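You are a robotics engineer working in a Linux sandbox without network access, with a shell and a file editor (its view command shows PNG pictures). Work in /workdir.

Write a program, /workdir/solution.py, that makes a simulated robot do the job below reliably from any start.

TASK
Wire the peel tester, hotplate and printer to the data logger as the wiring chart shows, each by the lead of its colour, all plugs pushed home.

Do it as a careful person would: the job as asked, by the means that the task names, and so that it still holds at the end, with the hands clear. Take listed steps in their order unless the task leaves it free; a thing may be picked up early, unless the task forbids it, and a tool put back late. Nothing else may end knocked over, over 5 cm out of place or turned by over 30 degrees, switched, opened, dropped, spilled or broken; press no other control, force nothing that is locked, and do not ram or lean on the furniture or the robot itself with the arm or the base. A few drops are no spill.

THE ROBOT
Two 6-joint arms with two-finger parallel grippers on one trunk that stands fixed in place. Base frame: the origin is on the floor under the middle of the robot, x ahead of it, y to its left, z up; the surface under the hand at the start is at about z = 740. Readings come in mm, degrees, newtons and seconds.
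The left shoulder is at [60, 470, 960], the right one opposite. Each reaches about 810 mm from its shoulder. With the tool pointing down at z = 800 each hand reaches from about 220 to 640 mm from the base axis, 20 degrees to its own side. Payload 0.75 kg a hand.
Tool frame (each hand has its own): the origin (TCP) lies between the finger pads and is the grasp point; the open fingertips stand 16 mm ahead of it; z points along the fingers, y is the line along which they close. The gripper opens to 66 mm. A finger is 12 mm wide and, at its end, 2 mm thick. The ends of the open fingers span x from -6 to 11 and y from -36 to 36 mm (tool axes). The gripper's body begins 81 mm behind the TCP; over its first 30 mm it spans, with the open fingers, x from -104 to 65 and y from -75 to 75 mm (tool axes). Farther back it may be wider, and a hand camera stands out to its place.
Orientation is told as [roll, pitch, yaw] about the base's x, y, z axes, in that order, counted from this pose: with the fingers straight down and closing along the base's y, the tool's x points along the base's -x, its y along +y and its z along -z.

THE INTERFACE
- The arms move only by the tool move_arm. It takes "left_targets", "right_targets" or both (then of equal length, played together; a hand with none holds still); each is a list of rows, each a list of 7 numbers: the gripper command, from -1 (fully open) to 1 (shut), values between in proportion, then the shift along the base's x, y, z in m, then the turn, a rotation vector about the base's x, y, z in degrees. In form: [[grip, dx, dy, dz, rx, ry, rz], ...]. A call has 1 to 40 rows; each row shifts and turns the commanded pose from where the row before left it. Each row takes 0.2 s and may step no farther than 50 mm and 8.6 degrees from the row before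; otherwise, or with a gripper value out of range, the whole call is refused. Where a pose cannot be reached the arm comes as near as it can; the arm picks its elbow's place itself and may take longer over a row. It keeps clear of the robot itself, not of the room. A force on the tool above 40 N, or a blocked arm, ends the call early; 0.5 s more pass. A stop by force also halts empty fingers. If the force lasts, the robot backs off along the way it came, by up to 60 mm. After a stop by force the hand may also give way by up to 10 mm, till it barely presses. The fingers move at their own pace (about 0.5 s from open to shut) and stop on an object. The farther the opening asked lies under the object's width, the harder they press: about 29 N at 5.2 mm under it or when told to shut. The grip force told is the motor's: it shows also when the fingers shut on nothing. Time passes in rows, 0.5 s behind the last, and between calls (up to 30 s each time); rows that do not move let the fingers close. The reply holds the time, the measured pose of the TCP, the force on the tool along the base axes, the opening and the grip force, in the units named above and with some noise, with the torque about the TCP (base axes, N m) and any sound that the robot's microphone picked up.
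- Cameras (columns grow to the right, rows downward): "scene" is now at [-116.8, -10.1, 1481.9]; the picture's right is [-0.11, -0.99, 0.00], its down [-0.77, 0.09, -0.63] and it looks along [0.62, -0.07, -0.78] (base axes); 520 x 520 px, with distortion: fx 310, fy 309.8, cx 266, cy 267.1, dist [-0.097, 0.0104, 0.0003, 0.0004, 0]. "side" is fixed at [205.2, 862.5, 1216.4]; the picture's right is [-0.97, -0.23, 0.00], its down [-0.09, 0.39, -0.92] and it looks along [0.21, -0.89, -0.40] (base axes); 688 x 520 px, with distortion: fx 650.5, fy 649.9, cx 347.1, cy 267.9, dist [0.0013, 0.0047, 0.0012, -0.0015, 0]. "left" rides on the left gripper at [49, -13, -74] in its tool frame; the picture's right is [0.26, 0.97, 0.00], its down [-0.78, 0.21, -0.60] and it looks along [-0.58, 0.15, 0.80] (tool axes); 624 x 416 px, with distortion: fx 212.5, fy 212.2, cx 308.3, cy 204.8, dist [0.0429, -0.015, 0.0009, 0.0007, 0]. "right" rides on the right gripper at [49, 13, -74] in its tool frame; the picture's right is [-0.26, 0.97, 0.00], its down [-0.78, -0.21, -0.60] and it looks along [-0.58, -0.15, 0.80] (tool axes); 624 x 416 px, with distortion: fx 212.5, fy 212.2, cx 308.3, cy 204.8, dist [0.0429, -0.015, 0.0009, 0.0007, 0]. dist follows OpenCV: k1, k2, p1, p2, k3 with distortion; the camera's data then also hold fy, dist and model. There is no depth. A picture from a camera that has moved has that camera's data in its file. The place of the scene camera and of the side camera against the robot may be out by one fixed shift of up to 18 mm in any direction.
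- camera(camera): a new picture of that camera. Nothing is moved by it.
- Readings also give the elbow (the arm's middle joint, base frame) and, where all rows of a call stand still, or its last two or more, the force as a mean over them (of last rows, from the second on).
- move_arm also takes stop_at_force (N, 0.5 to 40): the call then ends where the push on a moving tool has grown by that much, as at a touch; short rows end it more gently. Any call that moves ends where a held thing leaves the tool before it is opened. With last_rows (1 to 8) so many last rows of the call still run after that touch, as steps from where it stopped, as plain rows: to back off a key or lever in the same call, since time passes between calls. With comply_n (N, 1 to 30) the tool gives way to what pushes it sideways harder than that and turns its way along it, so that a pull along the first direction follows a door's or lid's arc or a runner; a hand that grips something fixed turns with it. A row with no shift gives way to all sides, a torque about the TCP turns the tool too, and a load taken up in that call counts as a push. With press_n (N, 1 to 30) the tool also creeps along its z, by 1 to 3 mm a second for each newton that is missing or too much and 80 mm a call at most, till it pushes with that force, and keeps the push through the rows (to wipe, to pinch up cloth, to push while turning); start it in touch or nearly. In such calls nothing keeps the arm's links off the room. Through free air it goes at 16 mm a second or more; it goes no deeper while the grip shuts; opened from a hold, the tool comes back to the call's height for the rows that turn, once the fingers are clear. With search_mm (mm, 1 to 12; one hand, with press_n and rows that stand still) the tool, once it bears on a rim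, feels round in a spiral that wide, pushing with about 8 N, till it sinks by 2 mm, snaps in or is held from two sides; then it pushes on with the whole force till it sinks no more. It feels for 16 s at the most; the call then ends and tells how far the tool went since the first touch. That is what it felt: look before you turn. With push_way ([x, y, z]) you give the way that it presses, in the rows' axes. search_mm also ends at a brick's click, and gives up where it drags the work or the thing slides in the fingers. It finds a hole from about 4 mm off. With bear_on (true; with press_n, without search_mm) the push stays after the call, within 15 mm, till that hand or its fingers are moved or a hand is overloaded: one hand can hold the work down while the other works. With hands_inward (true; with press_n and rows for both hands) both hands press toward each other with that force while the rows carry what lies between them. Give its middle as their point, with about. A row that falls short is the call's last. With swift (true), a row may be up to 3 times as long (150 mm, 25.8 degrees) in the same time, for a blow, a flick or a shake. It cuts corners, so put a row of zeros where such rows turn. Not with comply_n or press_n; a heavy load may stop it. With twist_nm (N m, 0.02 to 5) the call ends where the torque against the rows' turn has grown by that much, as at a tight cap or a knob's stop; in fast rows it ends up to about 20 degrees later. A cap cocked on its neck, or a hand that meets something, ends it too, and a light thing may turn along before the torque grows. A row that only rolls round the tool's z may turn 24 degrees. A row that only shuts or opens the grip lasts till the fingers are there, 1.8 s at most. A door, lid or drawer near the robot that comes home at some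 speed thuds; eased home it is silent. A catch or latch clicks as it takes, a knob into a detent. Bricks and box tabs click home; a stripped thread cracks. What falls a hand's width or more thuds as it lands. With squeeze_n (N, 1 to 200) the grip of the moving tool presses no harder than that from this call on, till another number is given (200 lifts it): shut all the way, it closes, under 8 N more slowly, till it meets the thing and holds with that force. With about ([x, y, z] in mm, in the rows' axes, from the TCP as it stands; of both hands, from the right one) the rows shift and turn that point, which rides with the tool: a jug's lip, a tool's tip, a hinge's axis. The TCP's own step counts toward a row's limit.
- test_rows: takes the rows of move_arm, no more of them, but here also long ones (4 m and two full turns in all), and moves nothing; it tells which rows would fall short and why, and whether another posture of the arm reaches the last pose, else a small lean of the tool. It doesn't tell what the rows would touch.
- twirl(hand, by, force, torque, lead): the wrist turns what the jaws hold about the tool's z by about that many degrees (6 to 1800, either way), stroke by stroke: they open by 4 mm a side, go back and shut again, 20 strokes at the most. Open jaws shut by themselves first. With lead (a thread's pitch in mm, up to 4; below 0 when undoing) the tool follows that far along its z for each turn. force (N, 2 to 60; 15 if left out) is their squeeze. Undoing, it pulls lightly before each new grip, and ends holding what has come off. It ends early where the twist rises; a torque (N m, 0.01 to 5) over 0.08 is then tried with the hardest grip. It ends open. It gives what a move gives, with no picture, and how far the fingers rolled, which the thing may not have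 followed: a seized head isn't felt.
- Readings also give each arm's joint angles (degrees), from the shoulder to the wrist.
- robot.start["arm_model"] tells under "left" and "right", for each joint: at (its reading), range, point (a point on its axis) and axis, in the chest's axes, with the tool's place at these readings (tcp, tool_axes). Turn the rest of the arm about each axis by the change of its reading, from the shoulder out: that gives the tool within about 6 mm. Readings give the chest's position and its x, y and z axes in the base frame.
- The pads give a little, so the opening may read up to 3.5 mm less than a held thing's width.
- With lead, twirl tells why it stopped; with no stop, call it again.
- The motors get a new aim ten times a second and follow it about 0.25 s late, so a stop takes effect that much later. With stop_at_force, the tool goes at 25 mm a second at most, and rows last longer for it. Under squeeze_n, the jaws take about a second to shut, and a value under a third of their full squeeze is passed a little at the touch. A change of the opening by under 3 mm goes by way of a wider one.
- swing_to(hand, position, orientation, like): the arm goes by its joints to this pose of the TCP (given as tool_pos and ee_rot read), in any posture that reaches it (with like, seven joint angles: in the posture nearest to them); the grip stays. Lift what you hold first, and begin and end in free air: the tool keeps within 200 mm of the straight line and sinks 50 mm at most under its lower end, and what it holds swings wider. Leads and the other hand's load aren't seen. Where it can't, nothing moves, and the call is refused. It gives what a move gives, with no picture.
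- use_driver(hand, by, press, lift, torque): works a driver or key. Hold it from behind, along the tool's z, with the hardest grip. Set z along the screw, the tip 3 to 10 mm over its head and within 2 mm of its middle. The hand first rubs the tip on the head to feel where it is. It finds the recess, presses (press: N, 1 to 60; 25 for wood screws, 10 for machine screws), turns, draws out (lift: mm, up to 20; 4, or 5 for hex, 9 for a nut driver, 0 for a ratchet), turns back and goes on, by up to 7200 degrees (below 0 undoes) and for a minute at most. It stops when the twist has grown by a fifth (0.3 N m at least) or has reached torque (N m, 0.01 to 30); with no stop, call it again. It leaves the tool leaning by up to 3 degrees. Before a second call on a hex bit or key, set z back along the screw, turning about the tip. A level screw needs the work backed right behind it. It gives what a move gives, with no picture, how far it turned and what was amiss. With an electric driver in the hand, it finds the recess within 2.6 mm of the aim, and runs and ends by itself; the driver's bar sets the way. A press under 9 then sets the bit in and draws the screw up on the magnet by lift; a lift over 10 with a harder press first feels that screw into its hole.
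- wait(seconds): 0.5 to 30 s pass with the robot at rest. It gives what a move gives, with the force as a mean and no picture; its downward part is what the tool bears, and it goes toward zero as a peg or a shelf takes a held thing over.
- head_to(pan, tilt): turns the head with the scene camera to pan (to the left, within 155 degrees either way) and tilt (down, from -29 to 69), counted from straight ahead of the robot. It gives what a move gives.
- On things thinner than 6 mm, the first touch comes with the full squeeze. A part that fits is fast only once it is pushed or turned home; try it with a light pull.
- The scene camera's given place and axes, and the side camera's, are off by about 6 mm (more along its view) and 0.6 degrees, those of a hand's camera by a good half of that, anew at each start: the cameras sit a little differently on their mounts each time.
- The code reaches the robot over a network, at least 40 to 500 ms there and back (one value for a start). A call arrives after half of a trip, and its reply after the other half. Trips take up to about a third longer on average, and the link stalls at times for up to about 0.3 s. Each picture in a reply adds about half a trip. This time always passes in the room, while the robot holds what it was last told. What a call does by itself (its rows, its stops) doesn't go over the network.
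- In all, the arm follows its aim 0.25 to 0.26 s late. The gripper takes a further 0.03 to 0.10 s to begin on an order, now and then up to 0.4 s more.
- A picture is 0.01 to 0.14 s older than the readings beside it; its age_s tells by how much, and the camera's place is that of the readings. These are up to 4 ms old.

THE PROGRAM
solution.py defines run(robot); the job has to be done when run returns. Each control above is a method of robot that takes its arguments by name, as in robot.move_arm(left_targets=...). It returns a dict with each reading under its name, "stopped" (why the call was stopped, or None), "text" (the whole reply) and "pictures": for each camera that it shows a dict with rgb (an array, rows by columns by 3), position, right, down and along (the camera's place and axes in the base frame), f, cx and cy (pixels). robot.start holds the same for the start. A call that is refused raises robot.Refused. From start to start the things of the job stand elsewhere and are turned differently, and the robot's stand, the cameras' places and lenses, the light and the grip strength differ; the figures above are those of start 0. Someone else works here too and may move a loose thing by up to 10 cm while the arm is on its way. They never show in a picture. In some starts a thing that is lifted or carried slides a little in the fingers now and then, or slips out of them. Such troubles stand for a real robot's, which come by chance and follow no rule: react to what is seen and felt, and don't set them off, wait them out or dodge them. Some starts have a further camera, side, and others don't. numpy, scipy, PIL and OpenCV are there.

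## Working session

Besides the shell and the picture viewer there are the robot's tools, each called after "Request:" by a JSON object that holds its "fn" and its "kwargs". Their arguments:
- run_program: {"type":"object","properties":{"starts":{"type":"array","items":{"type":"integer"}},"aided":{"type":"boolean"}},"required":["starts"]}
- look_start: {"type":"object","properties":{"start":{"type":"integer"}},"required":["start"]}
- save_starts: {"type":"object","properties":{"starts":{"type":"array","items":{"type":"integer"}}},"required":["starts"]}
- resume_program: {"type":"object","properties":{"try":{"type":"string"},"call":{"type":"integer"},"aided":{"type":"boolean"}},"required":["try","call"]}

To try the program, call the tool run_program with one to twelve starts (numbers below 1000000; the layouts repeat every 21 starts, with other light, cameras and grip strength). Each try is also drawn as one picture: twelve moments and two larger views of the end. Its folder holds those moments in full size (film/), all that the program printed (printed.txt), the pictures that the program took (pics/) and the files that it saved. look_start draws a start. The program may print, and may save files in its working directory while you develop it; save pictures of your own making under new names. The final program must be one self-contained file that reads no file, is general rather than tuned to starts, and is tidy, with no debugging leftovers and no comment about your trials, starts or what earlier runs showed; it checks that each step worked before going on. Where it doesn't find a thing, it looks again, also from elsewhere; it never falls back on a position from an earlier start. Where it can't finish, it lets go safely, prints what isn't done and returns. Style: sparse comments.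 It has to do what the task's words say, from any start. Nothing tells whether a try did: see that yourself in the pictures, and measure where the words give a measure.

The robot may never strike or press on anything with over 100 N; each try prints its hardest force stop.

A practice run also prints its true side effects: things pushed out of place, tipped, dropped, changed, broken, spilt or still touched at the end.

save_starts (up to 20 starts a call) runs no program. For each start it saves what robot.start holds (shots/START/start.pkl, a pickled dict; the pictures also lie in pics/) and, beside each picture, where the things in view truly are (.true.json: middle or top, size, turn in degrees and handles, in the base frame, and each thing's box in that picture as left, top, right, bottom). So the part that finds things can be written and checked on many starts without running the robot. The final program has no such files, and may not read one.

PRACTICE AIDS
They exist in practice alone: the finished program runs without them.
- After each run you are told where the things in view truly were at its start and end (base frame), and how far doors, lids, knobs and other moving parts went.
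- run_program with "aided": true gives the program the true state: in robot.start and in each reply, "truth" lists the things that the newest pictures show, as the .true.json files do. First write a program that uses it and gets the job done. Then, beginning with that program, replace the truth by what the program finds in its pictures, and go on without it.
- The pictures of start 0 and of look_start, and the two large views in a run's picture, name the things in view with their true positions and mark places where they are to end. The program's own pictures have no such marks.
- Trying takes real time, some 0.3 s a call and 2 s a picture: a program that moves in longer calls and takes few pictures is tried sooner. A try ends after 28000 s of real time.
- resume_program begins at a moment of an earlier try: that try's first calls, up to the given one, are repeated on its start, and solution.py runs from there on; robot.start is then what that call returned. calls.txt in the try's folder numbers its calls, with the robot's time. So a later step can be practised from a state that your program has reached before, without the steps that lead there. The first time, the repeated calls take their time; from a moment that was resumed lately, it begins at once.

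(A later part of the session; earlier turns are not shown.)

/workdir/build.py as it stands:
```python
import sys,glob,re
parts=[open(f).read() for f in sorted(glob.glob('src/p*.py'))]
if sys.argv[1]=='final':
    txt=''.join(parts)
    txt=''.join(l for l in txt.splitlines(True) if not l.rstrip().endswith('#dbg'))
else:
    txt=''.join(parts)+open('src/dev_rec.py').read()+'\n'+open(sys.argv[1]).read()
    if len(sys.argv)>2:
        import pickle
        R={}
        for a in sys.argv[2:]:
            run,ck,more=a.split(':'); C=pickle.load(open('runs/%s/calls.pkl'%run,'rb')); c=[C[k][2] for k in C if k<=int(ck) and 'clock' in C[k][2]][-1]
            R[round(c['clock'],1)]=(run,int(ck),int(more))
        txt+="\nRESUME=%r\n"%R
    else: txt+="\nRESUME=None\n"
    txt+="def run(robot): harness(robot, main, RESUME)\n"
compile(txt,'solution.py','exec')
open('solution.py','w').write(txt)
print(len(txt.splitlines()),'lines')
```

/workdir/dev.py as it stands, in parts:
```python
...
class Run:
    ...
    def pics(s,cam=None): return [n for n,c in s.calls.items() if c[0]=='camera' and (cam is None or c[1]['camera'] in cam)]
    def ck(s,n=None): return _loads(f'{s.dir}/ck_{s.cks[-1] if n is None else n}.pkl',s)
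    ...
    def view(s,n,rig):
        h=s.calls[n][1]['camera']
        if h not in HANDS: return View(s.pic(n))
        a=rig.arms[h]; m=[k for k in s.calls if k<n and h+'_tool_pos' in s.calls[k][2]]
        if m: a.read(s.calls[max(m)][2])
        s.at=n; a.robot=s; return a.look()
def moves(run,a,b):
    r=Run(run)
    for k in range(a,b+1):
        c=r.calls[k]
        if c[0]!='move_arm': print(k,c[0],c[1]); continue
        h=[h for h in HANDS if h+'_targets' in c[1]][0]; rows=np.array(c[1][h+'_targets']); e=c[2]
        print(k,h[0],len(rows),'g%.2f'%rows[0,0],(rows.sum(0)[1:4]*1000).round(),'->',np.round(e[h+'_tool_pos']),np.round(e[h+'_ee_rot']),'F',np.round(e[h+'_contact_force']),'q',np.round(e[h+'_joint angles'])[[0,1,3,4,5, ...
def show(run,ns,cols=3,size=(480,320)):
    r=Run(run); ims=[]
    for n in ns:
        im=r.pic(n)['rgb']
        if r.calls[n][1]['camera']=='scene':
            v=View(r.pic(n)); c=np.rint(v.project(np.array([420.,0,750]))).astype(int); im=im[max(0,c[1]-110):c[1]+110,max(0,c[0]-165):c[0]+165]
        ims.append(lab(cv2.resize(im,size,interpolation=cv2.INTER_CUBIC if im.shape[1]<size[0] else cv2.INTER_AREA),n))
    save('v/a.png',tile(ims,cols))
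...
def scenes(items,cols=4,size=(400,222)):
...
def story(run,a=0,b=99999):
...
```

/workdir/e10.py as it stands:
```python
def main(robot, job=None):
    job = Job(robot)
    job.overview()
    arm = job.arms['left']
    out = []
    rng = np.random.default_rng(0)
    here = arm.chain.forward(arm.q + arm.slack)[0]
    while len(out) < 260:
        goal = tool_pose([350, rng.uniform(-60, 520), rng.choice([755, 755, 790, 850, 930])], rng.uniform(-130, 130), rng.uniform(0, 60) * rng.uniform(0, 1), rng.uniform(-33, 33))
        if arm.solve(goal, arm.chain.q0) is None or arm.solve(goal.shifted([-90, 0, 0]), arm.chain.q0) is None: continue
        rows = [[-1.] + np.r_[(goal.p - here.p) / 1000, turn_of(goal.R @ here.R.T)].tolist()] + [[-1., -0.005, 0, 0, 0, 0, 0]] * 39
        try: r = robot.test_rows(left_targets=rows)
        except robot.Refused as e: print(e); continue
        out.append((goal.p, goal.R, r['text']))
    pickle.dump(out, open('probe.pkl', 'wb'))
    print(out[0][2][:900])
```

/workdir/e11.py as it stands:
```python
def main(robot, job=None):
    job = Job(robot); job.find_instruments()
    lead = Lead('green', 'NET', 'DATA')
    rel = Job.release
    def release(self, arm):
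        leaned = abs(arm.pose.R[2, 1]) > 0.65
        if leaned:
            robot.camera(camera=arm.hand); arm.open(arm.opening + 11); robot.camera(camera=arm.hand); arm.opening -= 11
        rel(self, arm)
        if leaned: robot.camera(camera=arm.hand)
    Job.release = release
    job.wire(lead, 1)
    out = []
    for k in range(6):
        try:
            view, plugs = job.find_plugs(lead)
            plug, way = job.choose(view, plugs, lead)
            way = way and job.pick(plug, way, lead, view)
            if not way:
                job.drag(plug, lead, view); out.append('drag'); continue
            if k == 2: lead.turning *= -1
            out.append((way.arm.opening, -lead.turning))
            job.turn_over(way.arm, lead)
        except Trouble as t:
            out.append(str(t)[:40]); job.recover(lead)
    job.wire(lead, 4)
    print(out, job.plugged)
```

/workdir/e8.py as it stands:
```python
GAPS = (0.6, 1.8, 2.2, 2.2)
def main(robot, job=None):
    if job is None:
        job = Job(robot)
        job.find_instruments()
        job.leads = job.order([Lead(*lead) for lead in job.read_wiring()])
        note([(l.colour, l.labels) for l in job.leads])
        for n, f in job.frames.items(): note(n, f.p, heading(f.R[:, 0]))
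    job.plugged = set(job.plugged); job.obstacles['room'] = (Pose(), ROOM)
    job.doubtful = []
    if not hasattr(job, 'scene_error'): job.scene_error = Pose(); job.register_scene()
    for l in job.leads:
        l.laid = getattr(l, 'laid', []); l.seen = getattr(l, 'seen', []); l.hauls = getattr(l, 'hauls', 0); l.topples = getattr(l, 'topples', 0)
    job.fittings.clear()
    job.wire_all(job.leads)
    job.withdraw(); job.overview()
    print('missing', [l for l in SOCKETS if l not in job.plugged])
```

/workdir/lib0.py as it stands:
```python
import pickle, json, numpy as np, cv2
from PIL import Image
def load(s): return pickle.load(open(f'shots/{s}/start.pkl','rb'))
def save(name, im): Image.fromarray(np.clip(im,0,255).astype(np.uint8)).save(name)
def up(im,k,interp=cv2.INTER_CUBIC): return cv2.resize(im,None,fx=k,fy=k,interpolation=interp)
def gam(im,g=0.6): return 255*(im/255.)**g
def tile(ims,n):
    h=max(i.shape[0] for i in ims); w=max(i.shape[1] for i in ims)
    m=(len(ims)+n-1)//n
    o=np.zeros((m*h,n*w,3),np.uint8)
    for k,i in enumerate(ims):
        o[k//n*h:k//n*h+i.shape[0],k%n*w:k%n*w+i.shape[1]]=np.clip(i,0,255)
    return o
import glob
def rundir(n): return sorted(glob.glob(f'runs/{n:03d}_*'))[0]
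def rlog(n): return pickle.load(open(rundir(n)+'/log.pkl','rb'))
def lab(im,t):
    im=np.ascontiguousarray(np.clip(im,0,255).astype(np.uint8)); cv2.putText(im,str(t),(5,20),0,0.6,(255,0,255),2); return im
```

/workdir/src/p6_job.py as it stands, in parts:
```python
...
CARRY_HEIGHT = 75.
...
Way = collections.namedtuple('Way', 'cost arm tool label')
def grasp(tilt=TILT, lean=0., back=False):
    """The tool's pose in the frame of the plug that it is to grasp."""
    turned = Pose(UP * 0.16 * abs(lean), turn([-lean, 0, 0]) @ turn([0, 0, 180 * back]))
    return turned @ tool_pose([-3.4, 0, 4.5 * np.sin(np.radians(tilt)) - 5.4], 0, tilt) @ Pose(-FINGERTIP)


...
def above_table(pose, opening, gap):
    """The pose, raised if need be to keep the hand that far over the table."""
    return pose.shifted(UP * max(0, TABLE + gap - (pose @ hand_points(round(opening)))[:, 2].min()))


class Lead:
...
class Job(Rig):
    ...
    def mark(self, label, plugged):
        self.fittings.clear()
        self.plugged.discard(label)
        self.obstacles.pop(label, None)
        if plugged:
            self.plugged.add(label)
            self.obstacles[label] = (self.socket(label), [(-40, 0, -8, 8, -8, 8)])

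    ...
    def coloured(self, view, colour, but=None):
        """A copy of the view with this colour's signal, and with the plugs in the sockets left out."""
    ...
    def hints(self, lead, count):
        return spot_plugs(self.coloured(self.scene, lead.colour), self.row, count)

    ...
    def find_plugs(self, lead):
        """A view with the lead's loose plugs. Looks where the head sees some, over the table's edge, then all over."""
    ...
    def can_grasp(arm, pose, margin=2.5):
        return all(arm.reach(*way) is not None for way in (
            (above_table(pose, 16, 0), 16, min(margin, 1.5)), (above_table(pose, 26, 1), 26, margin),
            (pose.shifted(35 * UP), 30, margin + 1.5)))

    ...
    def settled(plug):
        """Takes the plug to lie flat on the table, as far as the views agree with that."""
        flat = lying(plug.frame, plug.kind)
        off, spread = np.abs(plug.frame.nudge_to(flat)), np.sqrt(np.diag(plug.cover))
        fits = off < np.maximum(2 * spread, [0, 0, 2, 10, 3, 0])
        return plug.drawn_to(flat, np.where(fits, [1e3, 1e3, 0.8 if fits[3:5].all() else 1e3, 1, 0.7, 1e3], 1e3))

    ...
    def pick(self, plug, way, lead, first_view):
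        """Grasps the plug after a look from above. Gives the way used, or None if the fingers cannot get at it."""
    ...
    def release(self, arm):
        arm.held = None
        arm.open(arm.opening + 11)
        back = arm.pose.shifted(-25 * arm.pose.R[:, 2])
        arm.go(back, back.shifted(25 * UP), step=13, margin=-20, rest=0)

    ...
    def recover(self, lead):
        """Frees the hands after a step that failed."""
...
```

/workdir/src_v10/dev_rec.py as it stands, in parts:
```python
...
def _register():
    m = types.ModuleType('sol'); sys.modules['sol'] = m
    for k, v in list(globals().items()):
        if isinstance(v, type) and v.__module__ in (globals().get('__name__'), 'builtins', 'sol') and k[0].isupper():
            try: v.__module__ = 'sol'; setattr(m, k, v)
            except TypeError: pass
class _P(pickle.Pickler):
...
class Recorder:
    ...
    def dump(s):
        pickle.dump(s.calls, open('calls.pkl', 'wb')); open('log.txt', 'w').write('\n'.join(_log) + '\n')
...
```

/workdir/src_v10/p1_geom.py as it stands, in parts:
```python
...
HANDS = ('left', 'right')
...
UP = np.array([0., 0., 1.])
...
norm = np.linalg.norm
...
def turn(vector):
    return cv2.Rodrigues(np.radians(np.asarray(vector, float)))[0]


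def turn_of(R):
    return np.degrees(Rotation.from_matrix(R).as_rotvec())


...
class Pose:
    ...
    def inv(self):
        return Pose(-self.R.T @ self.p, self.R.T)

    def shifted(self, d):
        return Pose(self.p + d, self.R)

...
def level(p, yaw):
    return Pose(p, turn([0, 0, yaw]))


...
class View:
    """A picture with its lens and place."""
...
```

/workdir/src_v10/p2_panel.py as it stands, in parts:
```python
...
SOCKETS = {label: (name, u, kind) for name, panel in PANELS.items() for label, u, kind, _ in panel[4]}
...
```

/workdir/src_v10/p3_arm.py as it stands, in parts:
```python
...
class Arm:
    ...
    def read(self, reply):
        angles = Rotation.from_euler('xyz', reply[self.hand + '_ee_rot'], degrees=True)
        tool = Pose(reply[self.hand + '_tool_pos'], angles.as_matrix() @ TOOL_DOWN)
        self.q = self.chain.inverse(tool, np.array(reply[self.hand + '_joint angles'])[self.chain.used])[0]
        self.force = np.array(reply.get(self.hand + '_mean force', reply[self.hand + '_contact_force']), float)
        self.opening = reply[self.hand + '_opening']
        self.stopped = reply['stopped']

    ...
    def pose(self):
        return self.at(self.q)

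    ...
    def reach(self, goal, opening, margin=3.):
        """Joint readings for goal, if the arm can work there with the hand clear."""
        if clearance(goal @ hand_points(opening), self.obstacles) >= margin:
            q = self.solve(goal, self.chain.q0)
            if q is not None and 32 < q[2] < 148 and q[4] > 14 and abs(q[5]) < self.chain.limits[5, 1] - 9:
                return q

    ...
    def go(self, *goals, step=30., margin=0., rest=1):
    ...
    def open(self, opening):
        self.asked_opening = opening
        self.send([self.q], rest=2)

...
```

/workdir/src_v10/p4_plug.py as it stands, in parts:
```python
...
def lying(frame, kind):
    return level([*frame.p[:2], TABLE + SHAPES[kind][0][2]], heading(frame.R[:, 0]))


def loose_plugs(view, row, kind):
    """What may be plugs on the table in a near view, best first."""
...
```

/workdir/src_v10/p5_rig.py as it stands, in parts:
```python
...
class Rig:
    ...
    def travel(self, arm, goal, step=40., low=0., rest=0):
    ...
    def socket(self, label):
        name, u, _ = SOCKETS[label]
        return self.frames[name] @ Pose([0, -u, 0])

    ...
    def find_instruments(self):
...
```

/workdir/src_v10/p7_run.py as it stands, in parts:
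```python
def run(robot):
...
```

```bash
cd /workdir && cat dev.py; cat runs/035_start295/pics/712_scene.json | head -c 600; sed -n '/^class View/,/^def /p' src/p1_geom.py; cat st.py gl.py
```

```text
import glob,os
os.environ['OMP_NUM_THREADS']='1'; os.environ['OPENBLAS_NUM_THREADS']='1'
from lib0 import *
for _f in sorted(glob.glob('src/p*.py'))+['src/dev_rec.py']: exec(compile(open(_f).read(),_f,'exec'))
class Run:
    def __init__(s,name):
        s.dir=sorted(glob.glob(f'runs/{name}*'))[0]; s.calls=pickle.load(open(s.dir+'/calls.pkl','rb'))
        s.cks=sorted(int(f.split('_')[-1][:-4]) for f in glob.glob(s.dir+'/ck_*.pkl')); s.first=min(s.calls)
    def pic(s,n):
        (c,p),=s.calls[n][2]['pictures'].items()
        fs=sorted((f for f in glob.glob(s.dir+'/pics/*.png') if '/000_' not in f),key=lambda f:int(os.path.basename(f).split('_')[0])); ps=s.pics(); f=fs[ps.index(n)+len(fs)-len(ps)]; assert c in f
        return dict(p,rgb=np.array(Image.open(f))[...,:3])
    def pics(s,cam=None): return [n for n,c in s.calls.items() if c[0]=='camera' and (cam is None or c[1]['camera'] in cam)]
    def ck(s,n=None): return _loads(f'{s.dir}/ck_{s.cks[-1] if n is None else n}.pkl',s)
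    def camera(s,camera): return {'pictures':{camera:s.pic(s.at)}}
    def view(s,n,rig):
        h=s.calls[n][1]['camera']
        if h not in HANDS: return View(s.pic(n))
        a=rig.arms[h]; m=[k for k in s.calls if k<n and h+'_tool_pos' in s.calls[k][2]]
        if m: a.read(s.calls[max(m)][2])
        s.at=n; a.robot=s; return a.look()
def moves(run,a,b):
    r=Run(run)
    for k in range(a,b+1):
        c=r.calls[k]
        if c[0]!='move_arm': print(k,c[0],c[1]); continue
        h=[h for h in HANDS if h+'_targets' in c[1]][0]; rows=np.array(c[1][h+'_targets']); e=c[2]
        print(k,h[0],len(rows),'g%.2f'%rows[0,0],(rows.sum(0)[1:4]*1000).round(),'->',np.round(e[h+'_tool_pos']),np.round(e[h+'_ee_rot']),'F',np.round(e[h+'_contact_force']),'q',np.round(e[h+'_joint angles'])[[0,1,3,4,5,6]],e[h+'_opening'],e.get('heard') or '',str(e['stopped'] or '')[10:90])
def show(run,ns,cols=3,size=(480,320)):
    r=Run(run); ims=[]
    for n in ns:
        im=r.pic(n)['rgb']
        if r.calls[n][1]['camera']=='scene':
            v=View(r.pic(n)); c=np.rint(v.project(np.array([420.,0,750]))).astype(int); im=im[max(0,c[1]-110):c[1]+110,max(0,c[0]-165):c[0]+165]
        ims.append(lab(cv2.resize(im,size,interpolation=cv2.INTER_CUBIC if im.shape[1]<size[0] else cv2.INTER_AREA),n))
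    save('v/a.png',tile(ims,cols))
def span(run,a,b,**k): show(run,[n for n in Run(run).pics() if a<=n<=b],**k)
def scenes(items,cols=4,size=(400,222)):
    ims=[]
    for run,ns in items:
        r=Run(run); S=r.pics(('scene',))
        for n in ns:
            n=min(S,key=lambda k:abs(k-n)); p=r.pic(n); im=p['rgb']; c=np.rint(View(p).project(np.array([370.,0,750]))).astype(int)
            im=cv2.getRectSubPix(im,(324,180),(float(c[0]),float(c[1]-12))); g=110/np.median(im[80:130]); im=np.clip(im*g,0,255).astype(np.uint8)
            ims.append(lab(cv2.resize(im,size,interpolation=cv2.INTER_CUBIC),'%s %d'%(run[-4:],n)))
    save('v/a.png',tile(ims,cols))
def story(run,a=0,b=99999):
    import re
    out=[];cur=None
    for l in open(Run(run).dir+'/log.txt'):
        m=re.match(r'\[(\d+)\] +(\S+) ?(.*)',l)
        if not m or not a<=int(m[1])<=b: continue
        n,k,t=m.groups(); w=t.split()
        if k=='checkpoint' and w and w[0] not in('insert',): out.append('| %s %s'%(n,w[0][:3]))
        elif k=='way': out.append(w[0][0]+('' if w[1]!='None' else '>'))
        elif k=='pinch': out.append('pinch%s/%s'%(w[0],w[2][:-1]))
        elif k=='put': out.append('put')
        elif k=='push':
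            ok='True' in w[:5]
            if ok: i=w.index('True'); out.append('IN:'+''.join(w[1:i-1])+('' if w[i-1]=='0' else '(%s)'%w[i-1]))
        elif k=='TROUBLE': out.append('T:'+'_'.join(x for x in w if x not in('the','is','in','of'))[:26])
        elif k in('missing','tip','defer','haul'): out.append(k+' '+t[:40])
    print(' '.join(out))
def pushes(pat):
    import re
    out=[]
    for f in sorted(glob.glob('runs/%s*/log.txt'%pat)):
        for l in open(f):
            m=re.search(r'push (\w+) ([A-Z]+(?: \d)?) (\d) (True|False) \[(.*?)\] \[(.*?)\] (\S+) (\S+)',l)
            if m: out.append((m[1],m[2],int(m[3]),m[4]=='True',np.array(m[5].split(),float),np.array(m[6].split(),float),float(m[7]),float(m[8]),f[5:17]))
    return out
{"position": [-108.3, 3.1, 1493.1], "right": [0.0314, -0.9995, 0.0], "down": [-0.6996, -0.022, -0.7142], "along": [0.7139, 0.0224, -0.6999], "f": 327.2, "cx": 266.0, "cy": 267.1, "fy": 327.0, "dist": [-0.097, 0.0104, 0.0003, 0.0004, 0], "model": "radial", "age_s": 0.082}class View:
    """A picture with its lens and place."""

    def __init__(self, pic, reach=260.):
        self.range = reach
        self.rgb = np.asarray(pic['rgb'])[..., :3].astype(np.float32)
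        axes = np.array([pic['right'], pic['down'], pic['along']], float).T
        self.pose = Pose(pic['position'], Rotation.from_matrix(axes).as_matrix())
        self.f = np.array([pic['f'], pic.get('fy', pic['f'])], float)
        self.centre = np.array([pic['cx'], pic['cy']], float)
        self.dist = np.array(pic.get('dist', np.zeros(5)), float)
        self.free = np.ones(self.rgb.shape[:2], np.float32)

    def pixels(self, c):
        z = np.maximum(c[..., 2], 1e-2)
        x, y = c[..., 0] / z, c[..., 1] / z
        r2 = np.minimum(x * x + y * y, 3.5)
        k1, k2, p1, p2, k3 = self.dist[:5]
        g = 1 + r2 * (k1 + r2 * (k2 + r2 * k3))
        bent = np.stack([x * g + 2 * p1 * x * y + p2 * (r2 + 2 * x * x),
                         y * g + 2 * p2 * x * y + p1 * (r2 + 2 * y * y)], -1)
        return np.where(c[..., 2:] > 1, np.clip(bent * self.f + self.centre, -3e3, 3e3), -3e3)

    def project(self, points):
        return self.pixels(self.pose.inv() @ points)

    def slopes(self, c):
        """Pixel change per mm, for points given in the camera's axes."""
        return np.stack([self.pixels(c + d) - self.pixels(c - d) for d in 0.5 * np.eye(3)], -1)

    def hide(self, points, rim=3):
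        """Marks the hull of the points as not free."""
        uv = self.project(points)
        uv = uv[uv[:, 0] > -3e3]
        if len(uv) > 2:
            hull = cv2.convexHull(np.rint(uv).astype(np.int32))
            cv2.fillConvexPoly(self.free, hull, 0)
            cv2.polylines(self.free, [hull], True, 0, 2 * rim + 1)

    def at(self, uv, image=None):
        uv = np.asarray(uv, np.float32)
        flat = uv.reshape(-1, uv.shape[-2], 2)
        image = self.rgb if image is None else image
        out = cv2.remap(image, flat[..., 0], flat[..., 1], cv2.INTER_LINEAR)
        return out.reshape(uv.shape[:-1] + image.shape[2:])


def motion_slopes(points):
exec(open('/workdir/dev.py').read())
import glob
for d in sorted(glob.glob('runs/%s*'%sys.argv[1])):
    print(d[5:],end=' '); story(d[5:],0,int(sys.argv[2]) if len(sys.argv)>2 else 900)
import re,sys,glob,pickle
for d in sorted(glob.glob('runs/%s*'%sys.argv[1])):
    log=open(d+'/log.txt').read(); C=pickle.load(open(d+'/calls.pkl','rb')); gaps={}
    for m in re.finditer(r'\[(\d+)\] +gap ([A-Z]+(?: \d)?) (\d+) (\S+) (\S+) \[(.*?)\]',log): gaps.setdefault(m[2],[]).append(-float(m[6].split()[0]))
    print(d[5:],' '.join('%s:%s'%(k.replace(' ',''),'/'.join('%.1f'%x for x in v)) for k,v in gaps.items()), 'pops',sum(str(c[2].get('heard')).count('pop') for c in C.values()),'thuds',sum(str(c[2].get('heard')).count('thud') for c in C.values()),'stops',[(n,str(c[2]['stopped'])[30:50]) for n,c in C.items() if c[2].get('stopped')])
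```

```bash
cd /workdir && cat > mkck.py <<'E'
exec(open('/workdir/dev.py').read())
import json
def make(run,cks):
    d='runs/'+run; start=pickle.load(open('shots/%s/start.pkl'%run.split('start')[1],'rb'))
    fs=sorted((f for f in glob.glob(d+'/pics/*.png') if '/000_' not in f),key=lambda f:int(os.path.basename(f).split('_')[0]))
    calls={}; it=iter(fs); num={}
    for l in open(d+'/calls.txt'):
        w=l.split()
        if not w[0].isdigit(): continue
        n,t,name=int(w[0]),float(w[1]),w[3]
        if name=='camera':
            f=next(it); c=f.split('_')[-1][:-4]; num[int(os.path.basename(f).split('_')[0])]=n
            calls[n]=(name,{'camera':c},{'clock':t,'pictures':{c:json.load(open(f[:-3]+'json'))}},0)
        else: calls[n]=(name,{},{'clock':t,'pictures':{}},0)
    pickle.dump(calls,open(d+'/calls.pkl','wb'))
    r=Run(run); r.start=start; r.Refused=Exception
    rec=Recorder(r); job=Job(rec); hand=iter(r.pics(HANDS)); nxt=[next(hand)]
    def visit(arm,pose,low=0):
        n=nxt[0]
        if r.calls[n][1]['camera']!=arm.hand or arm.reach(pose,66,10) is None: return None
        v=r.view(n,job)
        if norm(v.tool.p-pose.p)>30: return None
        nxt[0]=next(hand); return v
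    def overview():
        job.scene=View(r.pic(r.pics(('scene',))[1]),np.inf); job.scene.pose=job.scene_error.inv()@job.scene.pose
    job.visit,job.overview=visit,overview
    job.find_instruments(); del job.visit,job.overview
    for a in job.arms.values(): a.robot=rec
    print({k:(f.p.round(1)) for k,f in job.frames.items()})
    W={'red':('CH 2','LOAD'),'blue':('CH 1','TRAVEL'),'black':('OUT 1','MOTOR'),'yellow':('CH 3','PROBE'),'orange':('OUT 2','HEATER'),'green':('NET','DATA')}
    for pic,first,empty in cks:
        job.leads=[Lead(c,*W[c]) for c in sorted(W,key=lambda c:c!=first)]
        for l in SOCKETS: job.mark(l,l not in empty)
        job.reread=True; _register()
        with open(f'{d}/ck_{num[pic]-1}.pkl','wb') as f: _P(f).dump(job)
        print(run,pic,'->',num[pic]-1)
if __name__=='__main__':
    make('035_start295',[(712,'red',['LOAD']),(491,'red',['CH 2','NET','DATA']),(515,'red',['LOAD','CH 2','NET','DATA']),(1314,'red',['LOAD'])])
    make('035_start314',[(444,'yellow',['PROBE','CH 2','LOAD']),(459,'yellow',['PROBE','CH 2','LOAD']),(607,'red',['PROBE','CH 2','LOAD']),(922,'green',['PROBE','DATA']),(1303,'green',['DATA'])])
E
python3 mkck.py; cp -r src src_v10b; diff -r src src_v10 && rm -r src_v10b
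```

```text
{'DATA LOGGER': array([537.3,  -2.8, 775. ]), 'PEEL TESTER': array([539. , 287.1, 774.9]), 'HOTPLATE': array([ 535.5, -233.4,  775.3]), 'PRINTER': array([ 533.9, -378.1,  775.5])}
035_start295 712 -> 662
035_start295 491 -> 446
035_start295 515 -> 470
035_start295 1314 -> 1255
{'DATA LOGGER': array([531.8,  99. , 775.4]), 'PEEL TESTER': array([532.6, 389.3, 775.3]), 'HOTPLATE': array([ 531.4, -130.8,  774.8]), 'PRINTER': array([ 530.9, -275.4,  774.8])}
035_start314 444 -> 401
035_start314 459 -> 416
035_start314 607 -> 560
035_start314 922 -> 872
035_start314 1303 -> 1251
```

```bash
cd /workdir && cat > q1.py <<'E'
exec(open('/workdir/dev.py').read())
r=Run('035_start295'); job=r.ck(662); lead=job.leads[0]
job.scene=r.view(663,job); job.scene.range=np.inf; job.scene.pose=job.scene_error.inv()@job.scene.pose
print([(round(s,2),f.p.round()) for s,f in job.hints(lead,8)])
ns=[n for n in r.pics(HANDS) if 663<n<750]
out=[]
for n in ns:
    v=r.view(n,job); d=norm(v.pose.p-[505,30,765])
    pl=loose_plugs(job.coloured(v,'red'),job.row,'jack')
    if d<210 or pl: print(n,round(d),[(p.frame.p.round(),round(p.share,2)) for p in pl])
    out.append((d,n))
show('035_start295',sorted(n for _,n in sorted(out)[:6]),3,(624,416))
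E
python3 q1.py
```

```text
[(0.71, array([504.,  63., 747.])), (0.68, array([456.,  80., 747.])), (0.67, array([458., 114., 747.])), (0.65, array([528., 131., 747.])), (0.65, array([490.,  76., 747.])), (0.61, array([478., 138., 747.])), (0.61, array([497., 155., 747.])), (0.58, array([459., 162., 747.]))]
665 126 [(array([453., 191., 745.]), np.float64(0.21)), (array([506., 225., 746.]), np.float64(-0.09))]
669 113 [(array([532.,  36., 747.]), np.float64(0.12)), (array([458., 124., 744.]), np.float64(0.07))]
671 89 [(array([449., 195., 745.]), np.float64(0.37)), (array([499., 215., 746.]), np.float64(0.36)), (array([522., 211., 745.]), np.float64(0.21))]
673 284 [(array([452., 130., 745.]), np.float64(0.38)), (array([507.,  86., 745.]), np.float64(-0.16)), (array([486., 114., 746.]), np.float64(-0.23))]
675 118 [(array([457., 190., 745.]), np.float64(0.34))]
677 190 []
681 147 []
683 158 [(array([487., 151., 746.]), np.float64(0.18)), (array([528., 122., 744.]), np.float64(0.16)), (array([525.,  19., 745.]), np.float64(0.16))]
685 167 [(array([460., 175., 745.]), np.float64(0.43))]
687 264 [(array([452., 132., 745.]), np.float64(0.44)), (array([508.,  90., 744.]), np.float64(-0.03)), (array([484., 118., 746.]), np.float64(-0.14))]
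689 119 [(array([456., 189., 745.]), np.float64(0.35))]
691 246 [(array([457., 143., 747.]), np.float64(0.27))]
698 197 []
745 236 [(array([438., 123., 748.]), np.float64(0.41))]
749 111 [(array([456., 133., 745.]), np.float64(0.1))]
```

View /workdir/v/a.png

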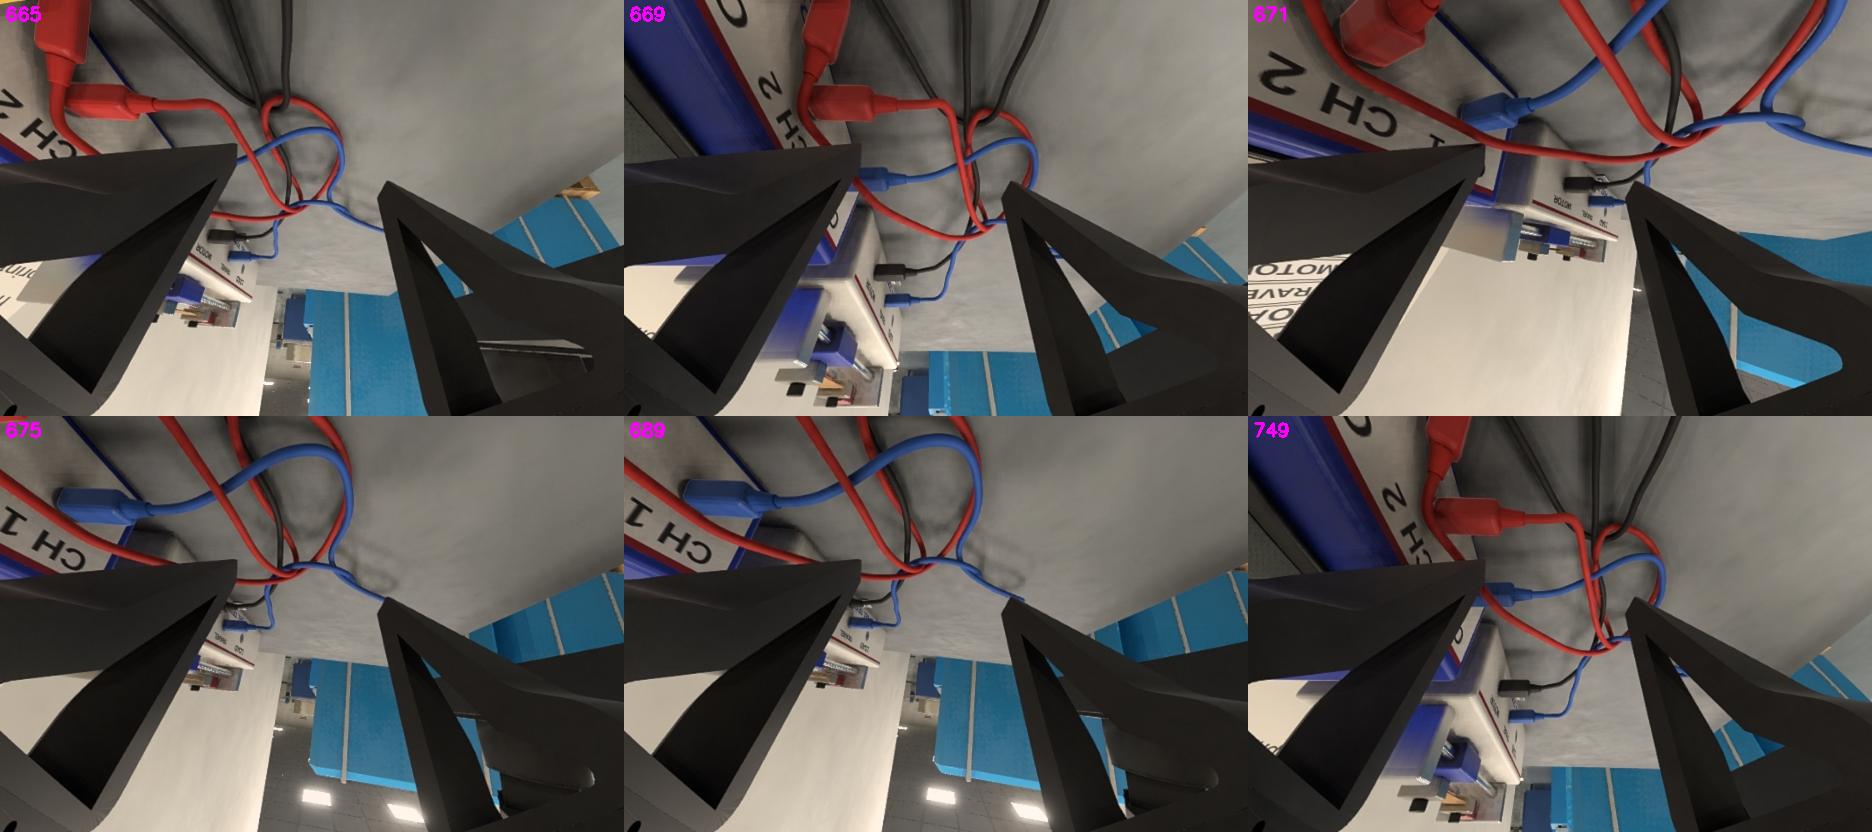

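```bash
cd /workdir && cat > hard.py <<'E'
exec(open('/workdir/dev.py').read())
import io,contextlib,re
tot=0;N=0
for pat in sys.argv[1:]:
  for d in sorted(glob.glob('runs/%s*'%pat)):
    b=io.StringIO()
    with contextlib.redirect_stdout(b): story(d[5:])
    steps=[s.split() for s in b.getvalue().split('| ')[1:]]
    by={}
    for s in steps:
        if s[1]!='che': by.setdefault(s[1],[]).append(' '.join(s[2:]))
    n=sum(map(len,by.values())); tot+=n; N+=1
    print(d[5:],'L%d'%(int(d.split('start')[1].split('_')[0])%21),n,''.join('%s%d'%(c[:3],len(v)) for c,v in by.items()))
    for c,v in by.items():
        if len(v)>4: print('    ',c,re.sub(r'T:(\w{1,14})\S*',r'T:\1',' | '.join(v))[:420])
print(tot/N)
E
python3 hard.py 033 034
```

```text
033_start212 L2 21 bla3blu3ora2gre2yel4red7
     red l pinch4/1.9 put | l T:red_plug_did_n put | l pinch2/3.0 put | l pinch2/1.9 put | l IN:CH2(3) | l pinch1/2.1 put | l IN:LOAD
033_start232 L1 18 bla3blu4yel4ora3red2gre2
033_start235 L4 23 blu3yel4ora3bla2gre4red7
     red l IN:CH2 | l pinch6/2.6 put | l pinch6/5.1 T:fingers_did_no | N> T:red_lead_out_r | l T:no_red_plug_li | l pinch10/3.0 put | l IN:LOAD
033_start238 L7 15 bla2blu3yel3ora3red2gre2
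033_start239 L8 21 bla3blu2ora2gre7yel5red2
     gre r> T:something_way_ | l> pinch0/5.8 put | l> put | r put | r IN:DATA(3) | r> pinch0/5.5 put | r IN:NET(1)
     yel l IN:CH3 | l> put | r T:yellow_plug_di put | r T:yellow_plug_di put | r IN:PROBE(2)
033_start240 L9 16 yel4blu3bla2ora3red2gre2
033_start241 L10 17 bla4blu4yel3ora2red2gre2
033_start243 L12 16 red2blu4yel3bla3ora2gre2
034_start244 L13 21 bla3red3blu4yel6ora2gre3
     yel l IN:CH3 | l> put | r pinch3/1.1 T:fingers_did_no | r pinch5/1.2 T:fingers_did_no | r T:yellow_plug_di put | r IN:PROBE
034_start245 L14 26 blu3ora8gre7yel3bla3red2
     ora r pinch9/4.2 put | r pinch3/0.7 T:fingers_did_no | r pinch3/3.5 put | r T:no_orange_plug | r T:no_orange_plug | r pinch1/2.9 put | r IN:OUT2 | r IN:HEATER
     gre r IN:NET | r tip 11.80 put T:right_arm_was_ put | r tip 12.20 put | r pinch0/5.7 put | r tip 11.90 put | r tip 12.30 put | r IN:DATA
034_start246 L15 17 bla2blu2ora3gre3yel5red2
     yel l IN:CH3 | l> put | r pinch3/2.7 put | r pinch5/2.3 put | r IN:PROBE
034_start247 L16 32 blu4yel4bla2ora12gre8red2
     ora r pinch2/4.1 put T:right_arm_was_ | r IN:OUT2(1) | r> pinch0/1.3 T:fingers_did_no | r> pinch2/0.0 T:fingers_did_no | r> pinch5/2.2 put | r> T:no_orange_plug | r> T:no_orange_plug | r> pinch4/1.6 put | r pinch4/0.3 T:fingers_did_no | r pinch0/5.9 put | r pinch3/1.8 put | r IN:HEATER
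     gre r r pinch3/3.0 put | r IN:DATA | r T:right_arm_cann put | r IN:NET | r pinch5/0.0 T:fingers_did_no | r pinch0/6.3 put | r pinch6/1.7 put | r IN:NET
034_start248 L17 24 yel7bla7blu3red2ora2gre3
     yel l IN:CH3 | l> pinch5/0.3 T:fingers_did_no | l> pinch7/0.0 T:fingers_did_no | l> pinch9/0.1 T:fingers_did_no | l> put | r pinch1/1.8 put | r IN:PROBE
     bla l IN:MOTOR | l N> T:something_way_ | N> pinch5/2.6 put | l pinch2/1.8 put | l pinch2/2.0 put | l pinch3/1.3 T:fingers_did_no | l IN:OUT1
034_start249 L18 15 red2blu4ora2yel3bla2gre2
034_start250 L19 17 yel3blu3bla4ora3gre2red2
034_start251 L20 25 bla2blu5ora3gre6yel3red6
     blu l IN:CH1(1) | l pinch4/2.5 put | l pinch5/2.4 put | l pinch3/2.7 put | l IN:TRAVEL(1)
     gre r r IN:DATA | l IN:NET | r IN:DATA | r T:fingers_are_0 | r pinch0/5.3 put | r IN:NET
     red l pinch9/2.4 put T:left_arm_was_s | T:left_arm_was_s | T:left_arm_was_s | l l IN:LOAD | l> pinch3/2.3 put | l IN:CH2
034_start252 L0 19 blu6ora2gre2yel4bla2red3
     blu r> put | l pinch1/1.8 put | l IN:CH1 | r> put | l pinch1/1.7 put | l IN:TRAVEL
034_start255 L3 19 red2blu3ora2yel3bla4gre5
     gre r pinch0/13.3 T:fingers_did_no | r pinch0/5.4 put | r IN:NET(2) | r T:green_plug_did put | r IN:DATA
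034_start257 L5 16 bla2blu3ora3gre2yel4red2
034_start258 L6 14 ora2yel3bla2red2blu3gre2
19.6
```

```bash
cd /workdir && ls -lt e8.py e9.py e10.py e11.py; grep -l "roll\|curl" e8.py e9.py e10.py e11.py | xargs tail -n 45 | cut -c1-200; ls runs | tr '\n' ' ' | cut -c1-2500
```

```text
-rw-r--r-- 1 agent agent  843 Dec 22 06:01 e8.py
-rw-r--r-- 1 agent agent 1046 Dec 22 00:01 e11.py
-rw-r--r-- 1 agent agent  879 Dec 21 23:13 e10.py
-rw-r--r-- 1 agent agent 1849 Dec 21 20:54 e9.py
003_start0 004_start0 005_start0 005_start21 006_start1 006_start17 007_start1 008_start1 009_start1 010_start1 011_start1 012_start1 013_start1 013_start2 014_start1 015_start1 016_start3 016_start4 016_start5 016_start6 017_start3 017_start4 018_start3 018_start4 018_start7 019_start108 019_start110 019_start111 019_start113 019_start114 019_start115 019_start116 019_start117 020_start111 021_start114 022_start1 022_start2 022_start3 022_start4 023_start1 023_start2 023_start3 023_start4 024_start126 024_start129 024_start132 024_start133 024_start135 024_start137 024_start143 024_start146 025_start154 025_start156 025_start160 025_start161 025_start162 025_start163 025_start164 025_start165 026_start169 026_start170 026_start172 026_start173 026_start176 026_start178 026_start180 026_start187 027_start170 028_start173 029_start173 030_start187 031_start210 031_start212 031_start213 031_start215 031_start216 031_start221 031_start229 031_start230 033_start212 033_start232 033_start235 033_start238 033_start239 033_start240 033_start241 033_start243 034_start244 034_start245 034_start246 034_start247 034_start248 034_start249 034_start250 034_start251 034_start252 034_start255 034_start257 034_start258 035_start295 035_start296 035_start298 035_start301 035_start302 035_start303 035_start304 035_start305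 035_start306 035_start310 035_start311 035_start314 
```

```bash
cd /workdir && cat > e12.py <<'E'
def main(robot, job=None):
    rep = robot.wait(seconds=0.5)
    for a in job.arms.values(): a.read(rep)
    lead = job.leads[0]
    root = job.socket('NET') @ [-40, 0, 0]
    trials = [(235, 270, 60, 45), (235, 270, 60, -45), (235, 270, 60, 45), (235, 270, 60, -45), (180, 190, 90, 0), (180, 190, 90, 45), (180, 190, 90, -45), (260, 300, 30, 45), (260, 300, 30, -45), (235, 270, 60, 0)]
    for way_, length, curl, roll in trials:
        try:
            view, plugs = job.find_plugs(lead)
            plug = plugs[0]
            arm = job.arms['right']; frame = job.settled(plug).frame
            way = next(Way(0, arm, grasp(t, l), None) for l in np.sign(roll) * np.array([-25, -16, -8, 0, 8, 16]) for t in (15, 3, 27) if job.can_grasp(arm, frame @ grasp(t, l)))
            lead.mishaps = [plug.frame.p] * 2
            way = job.pick(plug, way, lead, view)
            lead.mishaps = []
            o = arm.opening
            arm.go(arm.pose.shifted(40 * UP), step=15, margin=-5, rest=0)
            point = root + length * turn([0, 0, way_])[:, 0]
            spot = lying(level(point, way_ + curl), 'net')
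            for r in np.sign(roll) * np.array([70, 60, 50, 40, 30, 20, 0]):
                goal = above_table(spot @ Pose(R=turn([-r, 0, 0])) @ arm.held.frame.inv(), 28, 1.5).shifted(3 * UP)
                if job.can_grasp(arm, goal): break
            print('was', o, arm.opening, 'seen roll', turn_of(lying(plug.frame, 'net').R.T @ plug.frame.R).round(), '| next', way_, length, curl, r)
            job.travel(arm, goal.shifted(50 * UP), step=25, low=CARRY_HEIGHT)
            arm.go(goal, step=10, margin=-5)
            job.release(arm)
            lead.laid = [spot]
        except (Trouble, StopIteration) as t:
            print('trouble', str(t)[:80]); job.recover(lead)
E
python3 build.py e12.py 035_start314:872:300
```

```text
1958 lines
```

Request:
{"fn": "resume_program", "kwargs": {"try": "035_start314", "call": 872}}

```text
start 314: the program ran to its end; ended at 2106 s after 159 calls; force stops 3, the hardest at 40 N; side effects: none; picture: runs/037_start314/film.png
truly, at the start (base frame, mm): red lead middle [491.0, 319.0, 743.0]; red plug middle [455.0, 461.0, 746.0], turned 14.0 degrees; red plug middle [494.0, 471.0, 746.0], turned 14.0 degrees; blue lead middle [354.0, -17.0, 742.0]; blue plug middle [274.0, -146.0, 746.0], turned 156.0 degrees; blue plug middle [311.0, -163.0, 746.0], turned 156.0 degrees; black lead middle [393.0, 218.0, 742.0]; black plug middle [439.0, 360.0, 746.0], turned -26.0 degrees; black plug middle [475.0, 343.0, 746.0], turned -26.0 degrees; yellow lead middle [267.0, 248.0, 742.0]; yellow plug middle [255.0, 399.0, 746.0], turned -3.0 degrees; yellow plug middle [295.0, 397.0, 746.0], turned -3.0 degrees; orange lead middle [476.0, -40.0, 742.0]; orange plug middle [457.0, -183.0, 746.0], turned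 169.0 degrees; orange plug middle [496.0, -190.0, 746.0], turned 169.0 degrees; green lead middle [341.0, -141.0, 746.0]
truly, at the end (base frame, mm): red lead middle [410.0, 264.0, 754.0]; red plug middle [523.0, 430.0, 776.0], turned -90.0 degrees; red plug middle [522.0, 164.0, 776.0], turned -92.0 degrees; blue lead middle [480.0, 183.0, 781.0]; blue plug middle [522.0, 204.0, 776.0], turned -87.0 degrees; blue plug middle [522.0, 369.0, 776.0], turned 92.0 degrees; black lead middle [435.0, 189.0, 770.0]; black plug middle [521.0, 309.0, 776.0], turned -87.0 degrees; black plug middle [521.0, 79.0, 776.0], turned -90.0 degrees; yellow lead middle [404.0, 44.0, 756.0]; yellow plug middle [523.0, 121.0, 776.0], turned -90.0 degrees; yellow plug middle [378.0, -8.0, 749.0], turned 164.0 degrees; orange lead middle [482.0, -17.0, 754.0]; orange plug middle [521.0, -162.0, 776.0], turned -91.0 degrees; orange plug middle [521.0, 37.0, 776.0], turned -90.0 degrees; green lead middle [386.0, -96.0, 753.0]
was 11.8 11.8 seen roll [ 9. -3.  0.] | next 235 270 60 60
trouble the right arm was stopped: stopped in row 12 (right hand): the arm was blocked (
was 12.0 13.2 seen roll [ 0. -3.  0.] | next 235 270 60 60
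trouble the right arm has no way there
was 12.2 12.2 seen roll [ 2. -2.  0.] | next 235 270 60 -70
was 14.8 14.8 seen roll [-7.  3.  0.] | next 180 190 90 0
trouble the fingers are 0.0 mm apart, not on a plug
was 14.6 14.6 seen roll [-20.   2.   0.] | next 180 190 90 0
was 14.8 14.7 seen roll [-18.   2.   0.] | next 260 300 30 20
was 13.8 12.6 seen roll [ 3.  0. -0.] | next 260 300 30 -40
was 14.9 14.9 seen roll [-32.   3.   1.] | next 235 270 60 0
```

```bash
cd /workdir; python3 - <<'E'
exec(open('/workdir/dev.py').read())
r=Run('037')
for n,c in r.calls.items():
    if c[2].get('stopped'): print(n,c[2]['stopped']); moves('037',n-2,n+1)
for n,c in r.calls.items():
    if c[0]=='move_arm' and 'right_targets' in c[1] and 0.1<c[1]['right_targets'][0][0]<0.35 and len(c[1]['right_targets'])==2 : moves('037',n,n)
scenes([('037',r.pics(('scene',)))],4)
E
```

```text
893 stopped in row 12 (right hand): the arm was blocked (hand on something outside); the commanded pose is now the measured one
891 r 2 g0.31 [0. 0. 0.] -> [ 349. -220.  767.] [-57.  -1. -62.] F [-3. -0.  2.] q [ 37.  63.  60.   8. 113.  98.] 22.5  
892 r 4 g0.31 [18. 11. 48.] -> [ 367. -213.  803.] [-58.  -1. -62.] F [ 7.  6. -3.] q [ 37.  64.  51.   8. 122. 100.] 22.5  
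893 r 14 g0.31 [ -46. -278.  155.] -> [ 367. -362.  951.] [ 2. 15. -5.] F [-4. -1. -2.] q [ 15.   6. 105.   7.  82.  18.] 22.5 thud  row 12 (right hand): the arm was blocked (hand on something outside); the comma
894 r 2 g-0.02 [0. 0. 0.] -> [ 367. -362.  951.] [ 2. 15. -5.] F [-2. -1.  1.] q [ 15.   6. 105.   7.  83.  18.] 34.0  
891 r 2 g0.31 [0. 0. 0.] -> [ 349. -220.  767.] [-57.  -1. -62.] F [-3. -0.  2.] q [ 37.  63.  60.   8. 113.  98.] 22.5  
910 r 2 g0.32 [0. 0. 0.] -> [ 305. -281.  768.] [ -2. -15. 136.] F [ 1.  0. -1.] q [  28.   21.  129.   25.   36. -129.] 22.8  
928 r 2 g0.30 [0. 0. 0.] -> [ 324. -223.  816.] [ 70.  -6. -78.] F [-1. -2.  2.] q [  70.   32.  144. -119.   68. -100.] 22.8  
944 r 2 g0.22 [0. 0. 0.] -> [302.   1. 766.] [  2. -14. -89.] F [ 0. -0.  1.] q [ 66.  59.  52.  -7.  81. 156.] 25.8  
974 r 2 g0.22 [0. 0. 0.] -> [300.  -2. 770.] [  2.  -1. -89.] F [-0.  2.  1.] q [ 64.  48.  70.  -3.  62. 154.] 25.9  
987 r 2 g0.28 [0. 0. 0.] -> [299.  12. 763.] [ -2. -14. -88.] F [-1. -2.  0.] q [ 65.  64.  41.  -4.  88. 155.] 23.5  
994 r 2 g0.22 [0. 0. 0.] -> [ 444. -293.  769.] [-18. -13. -64.] F [2. 1. 1.] q [ 30.  43.  85. -12.  71. 102.] 25.7  
1012 r 2 g0.31 [0. 0. 0.] -> [ 427. -297.  769.] [ 41. -12. -78.] F [-1. -2.  1.] q [  37.   27.  133. -122.   30. -132.] 22.7  
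1030 r 2 g0.22 [0. 0. 0.] -> [ 340. -223.  764.] [  2.  -4. -66.] F [-0. -0.  2.] q [ 44.  27. 116.  -7.  37. 115.] 25.7  
```

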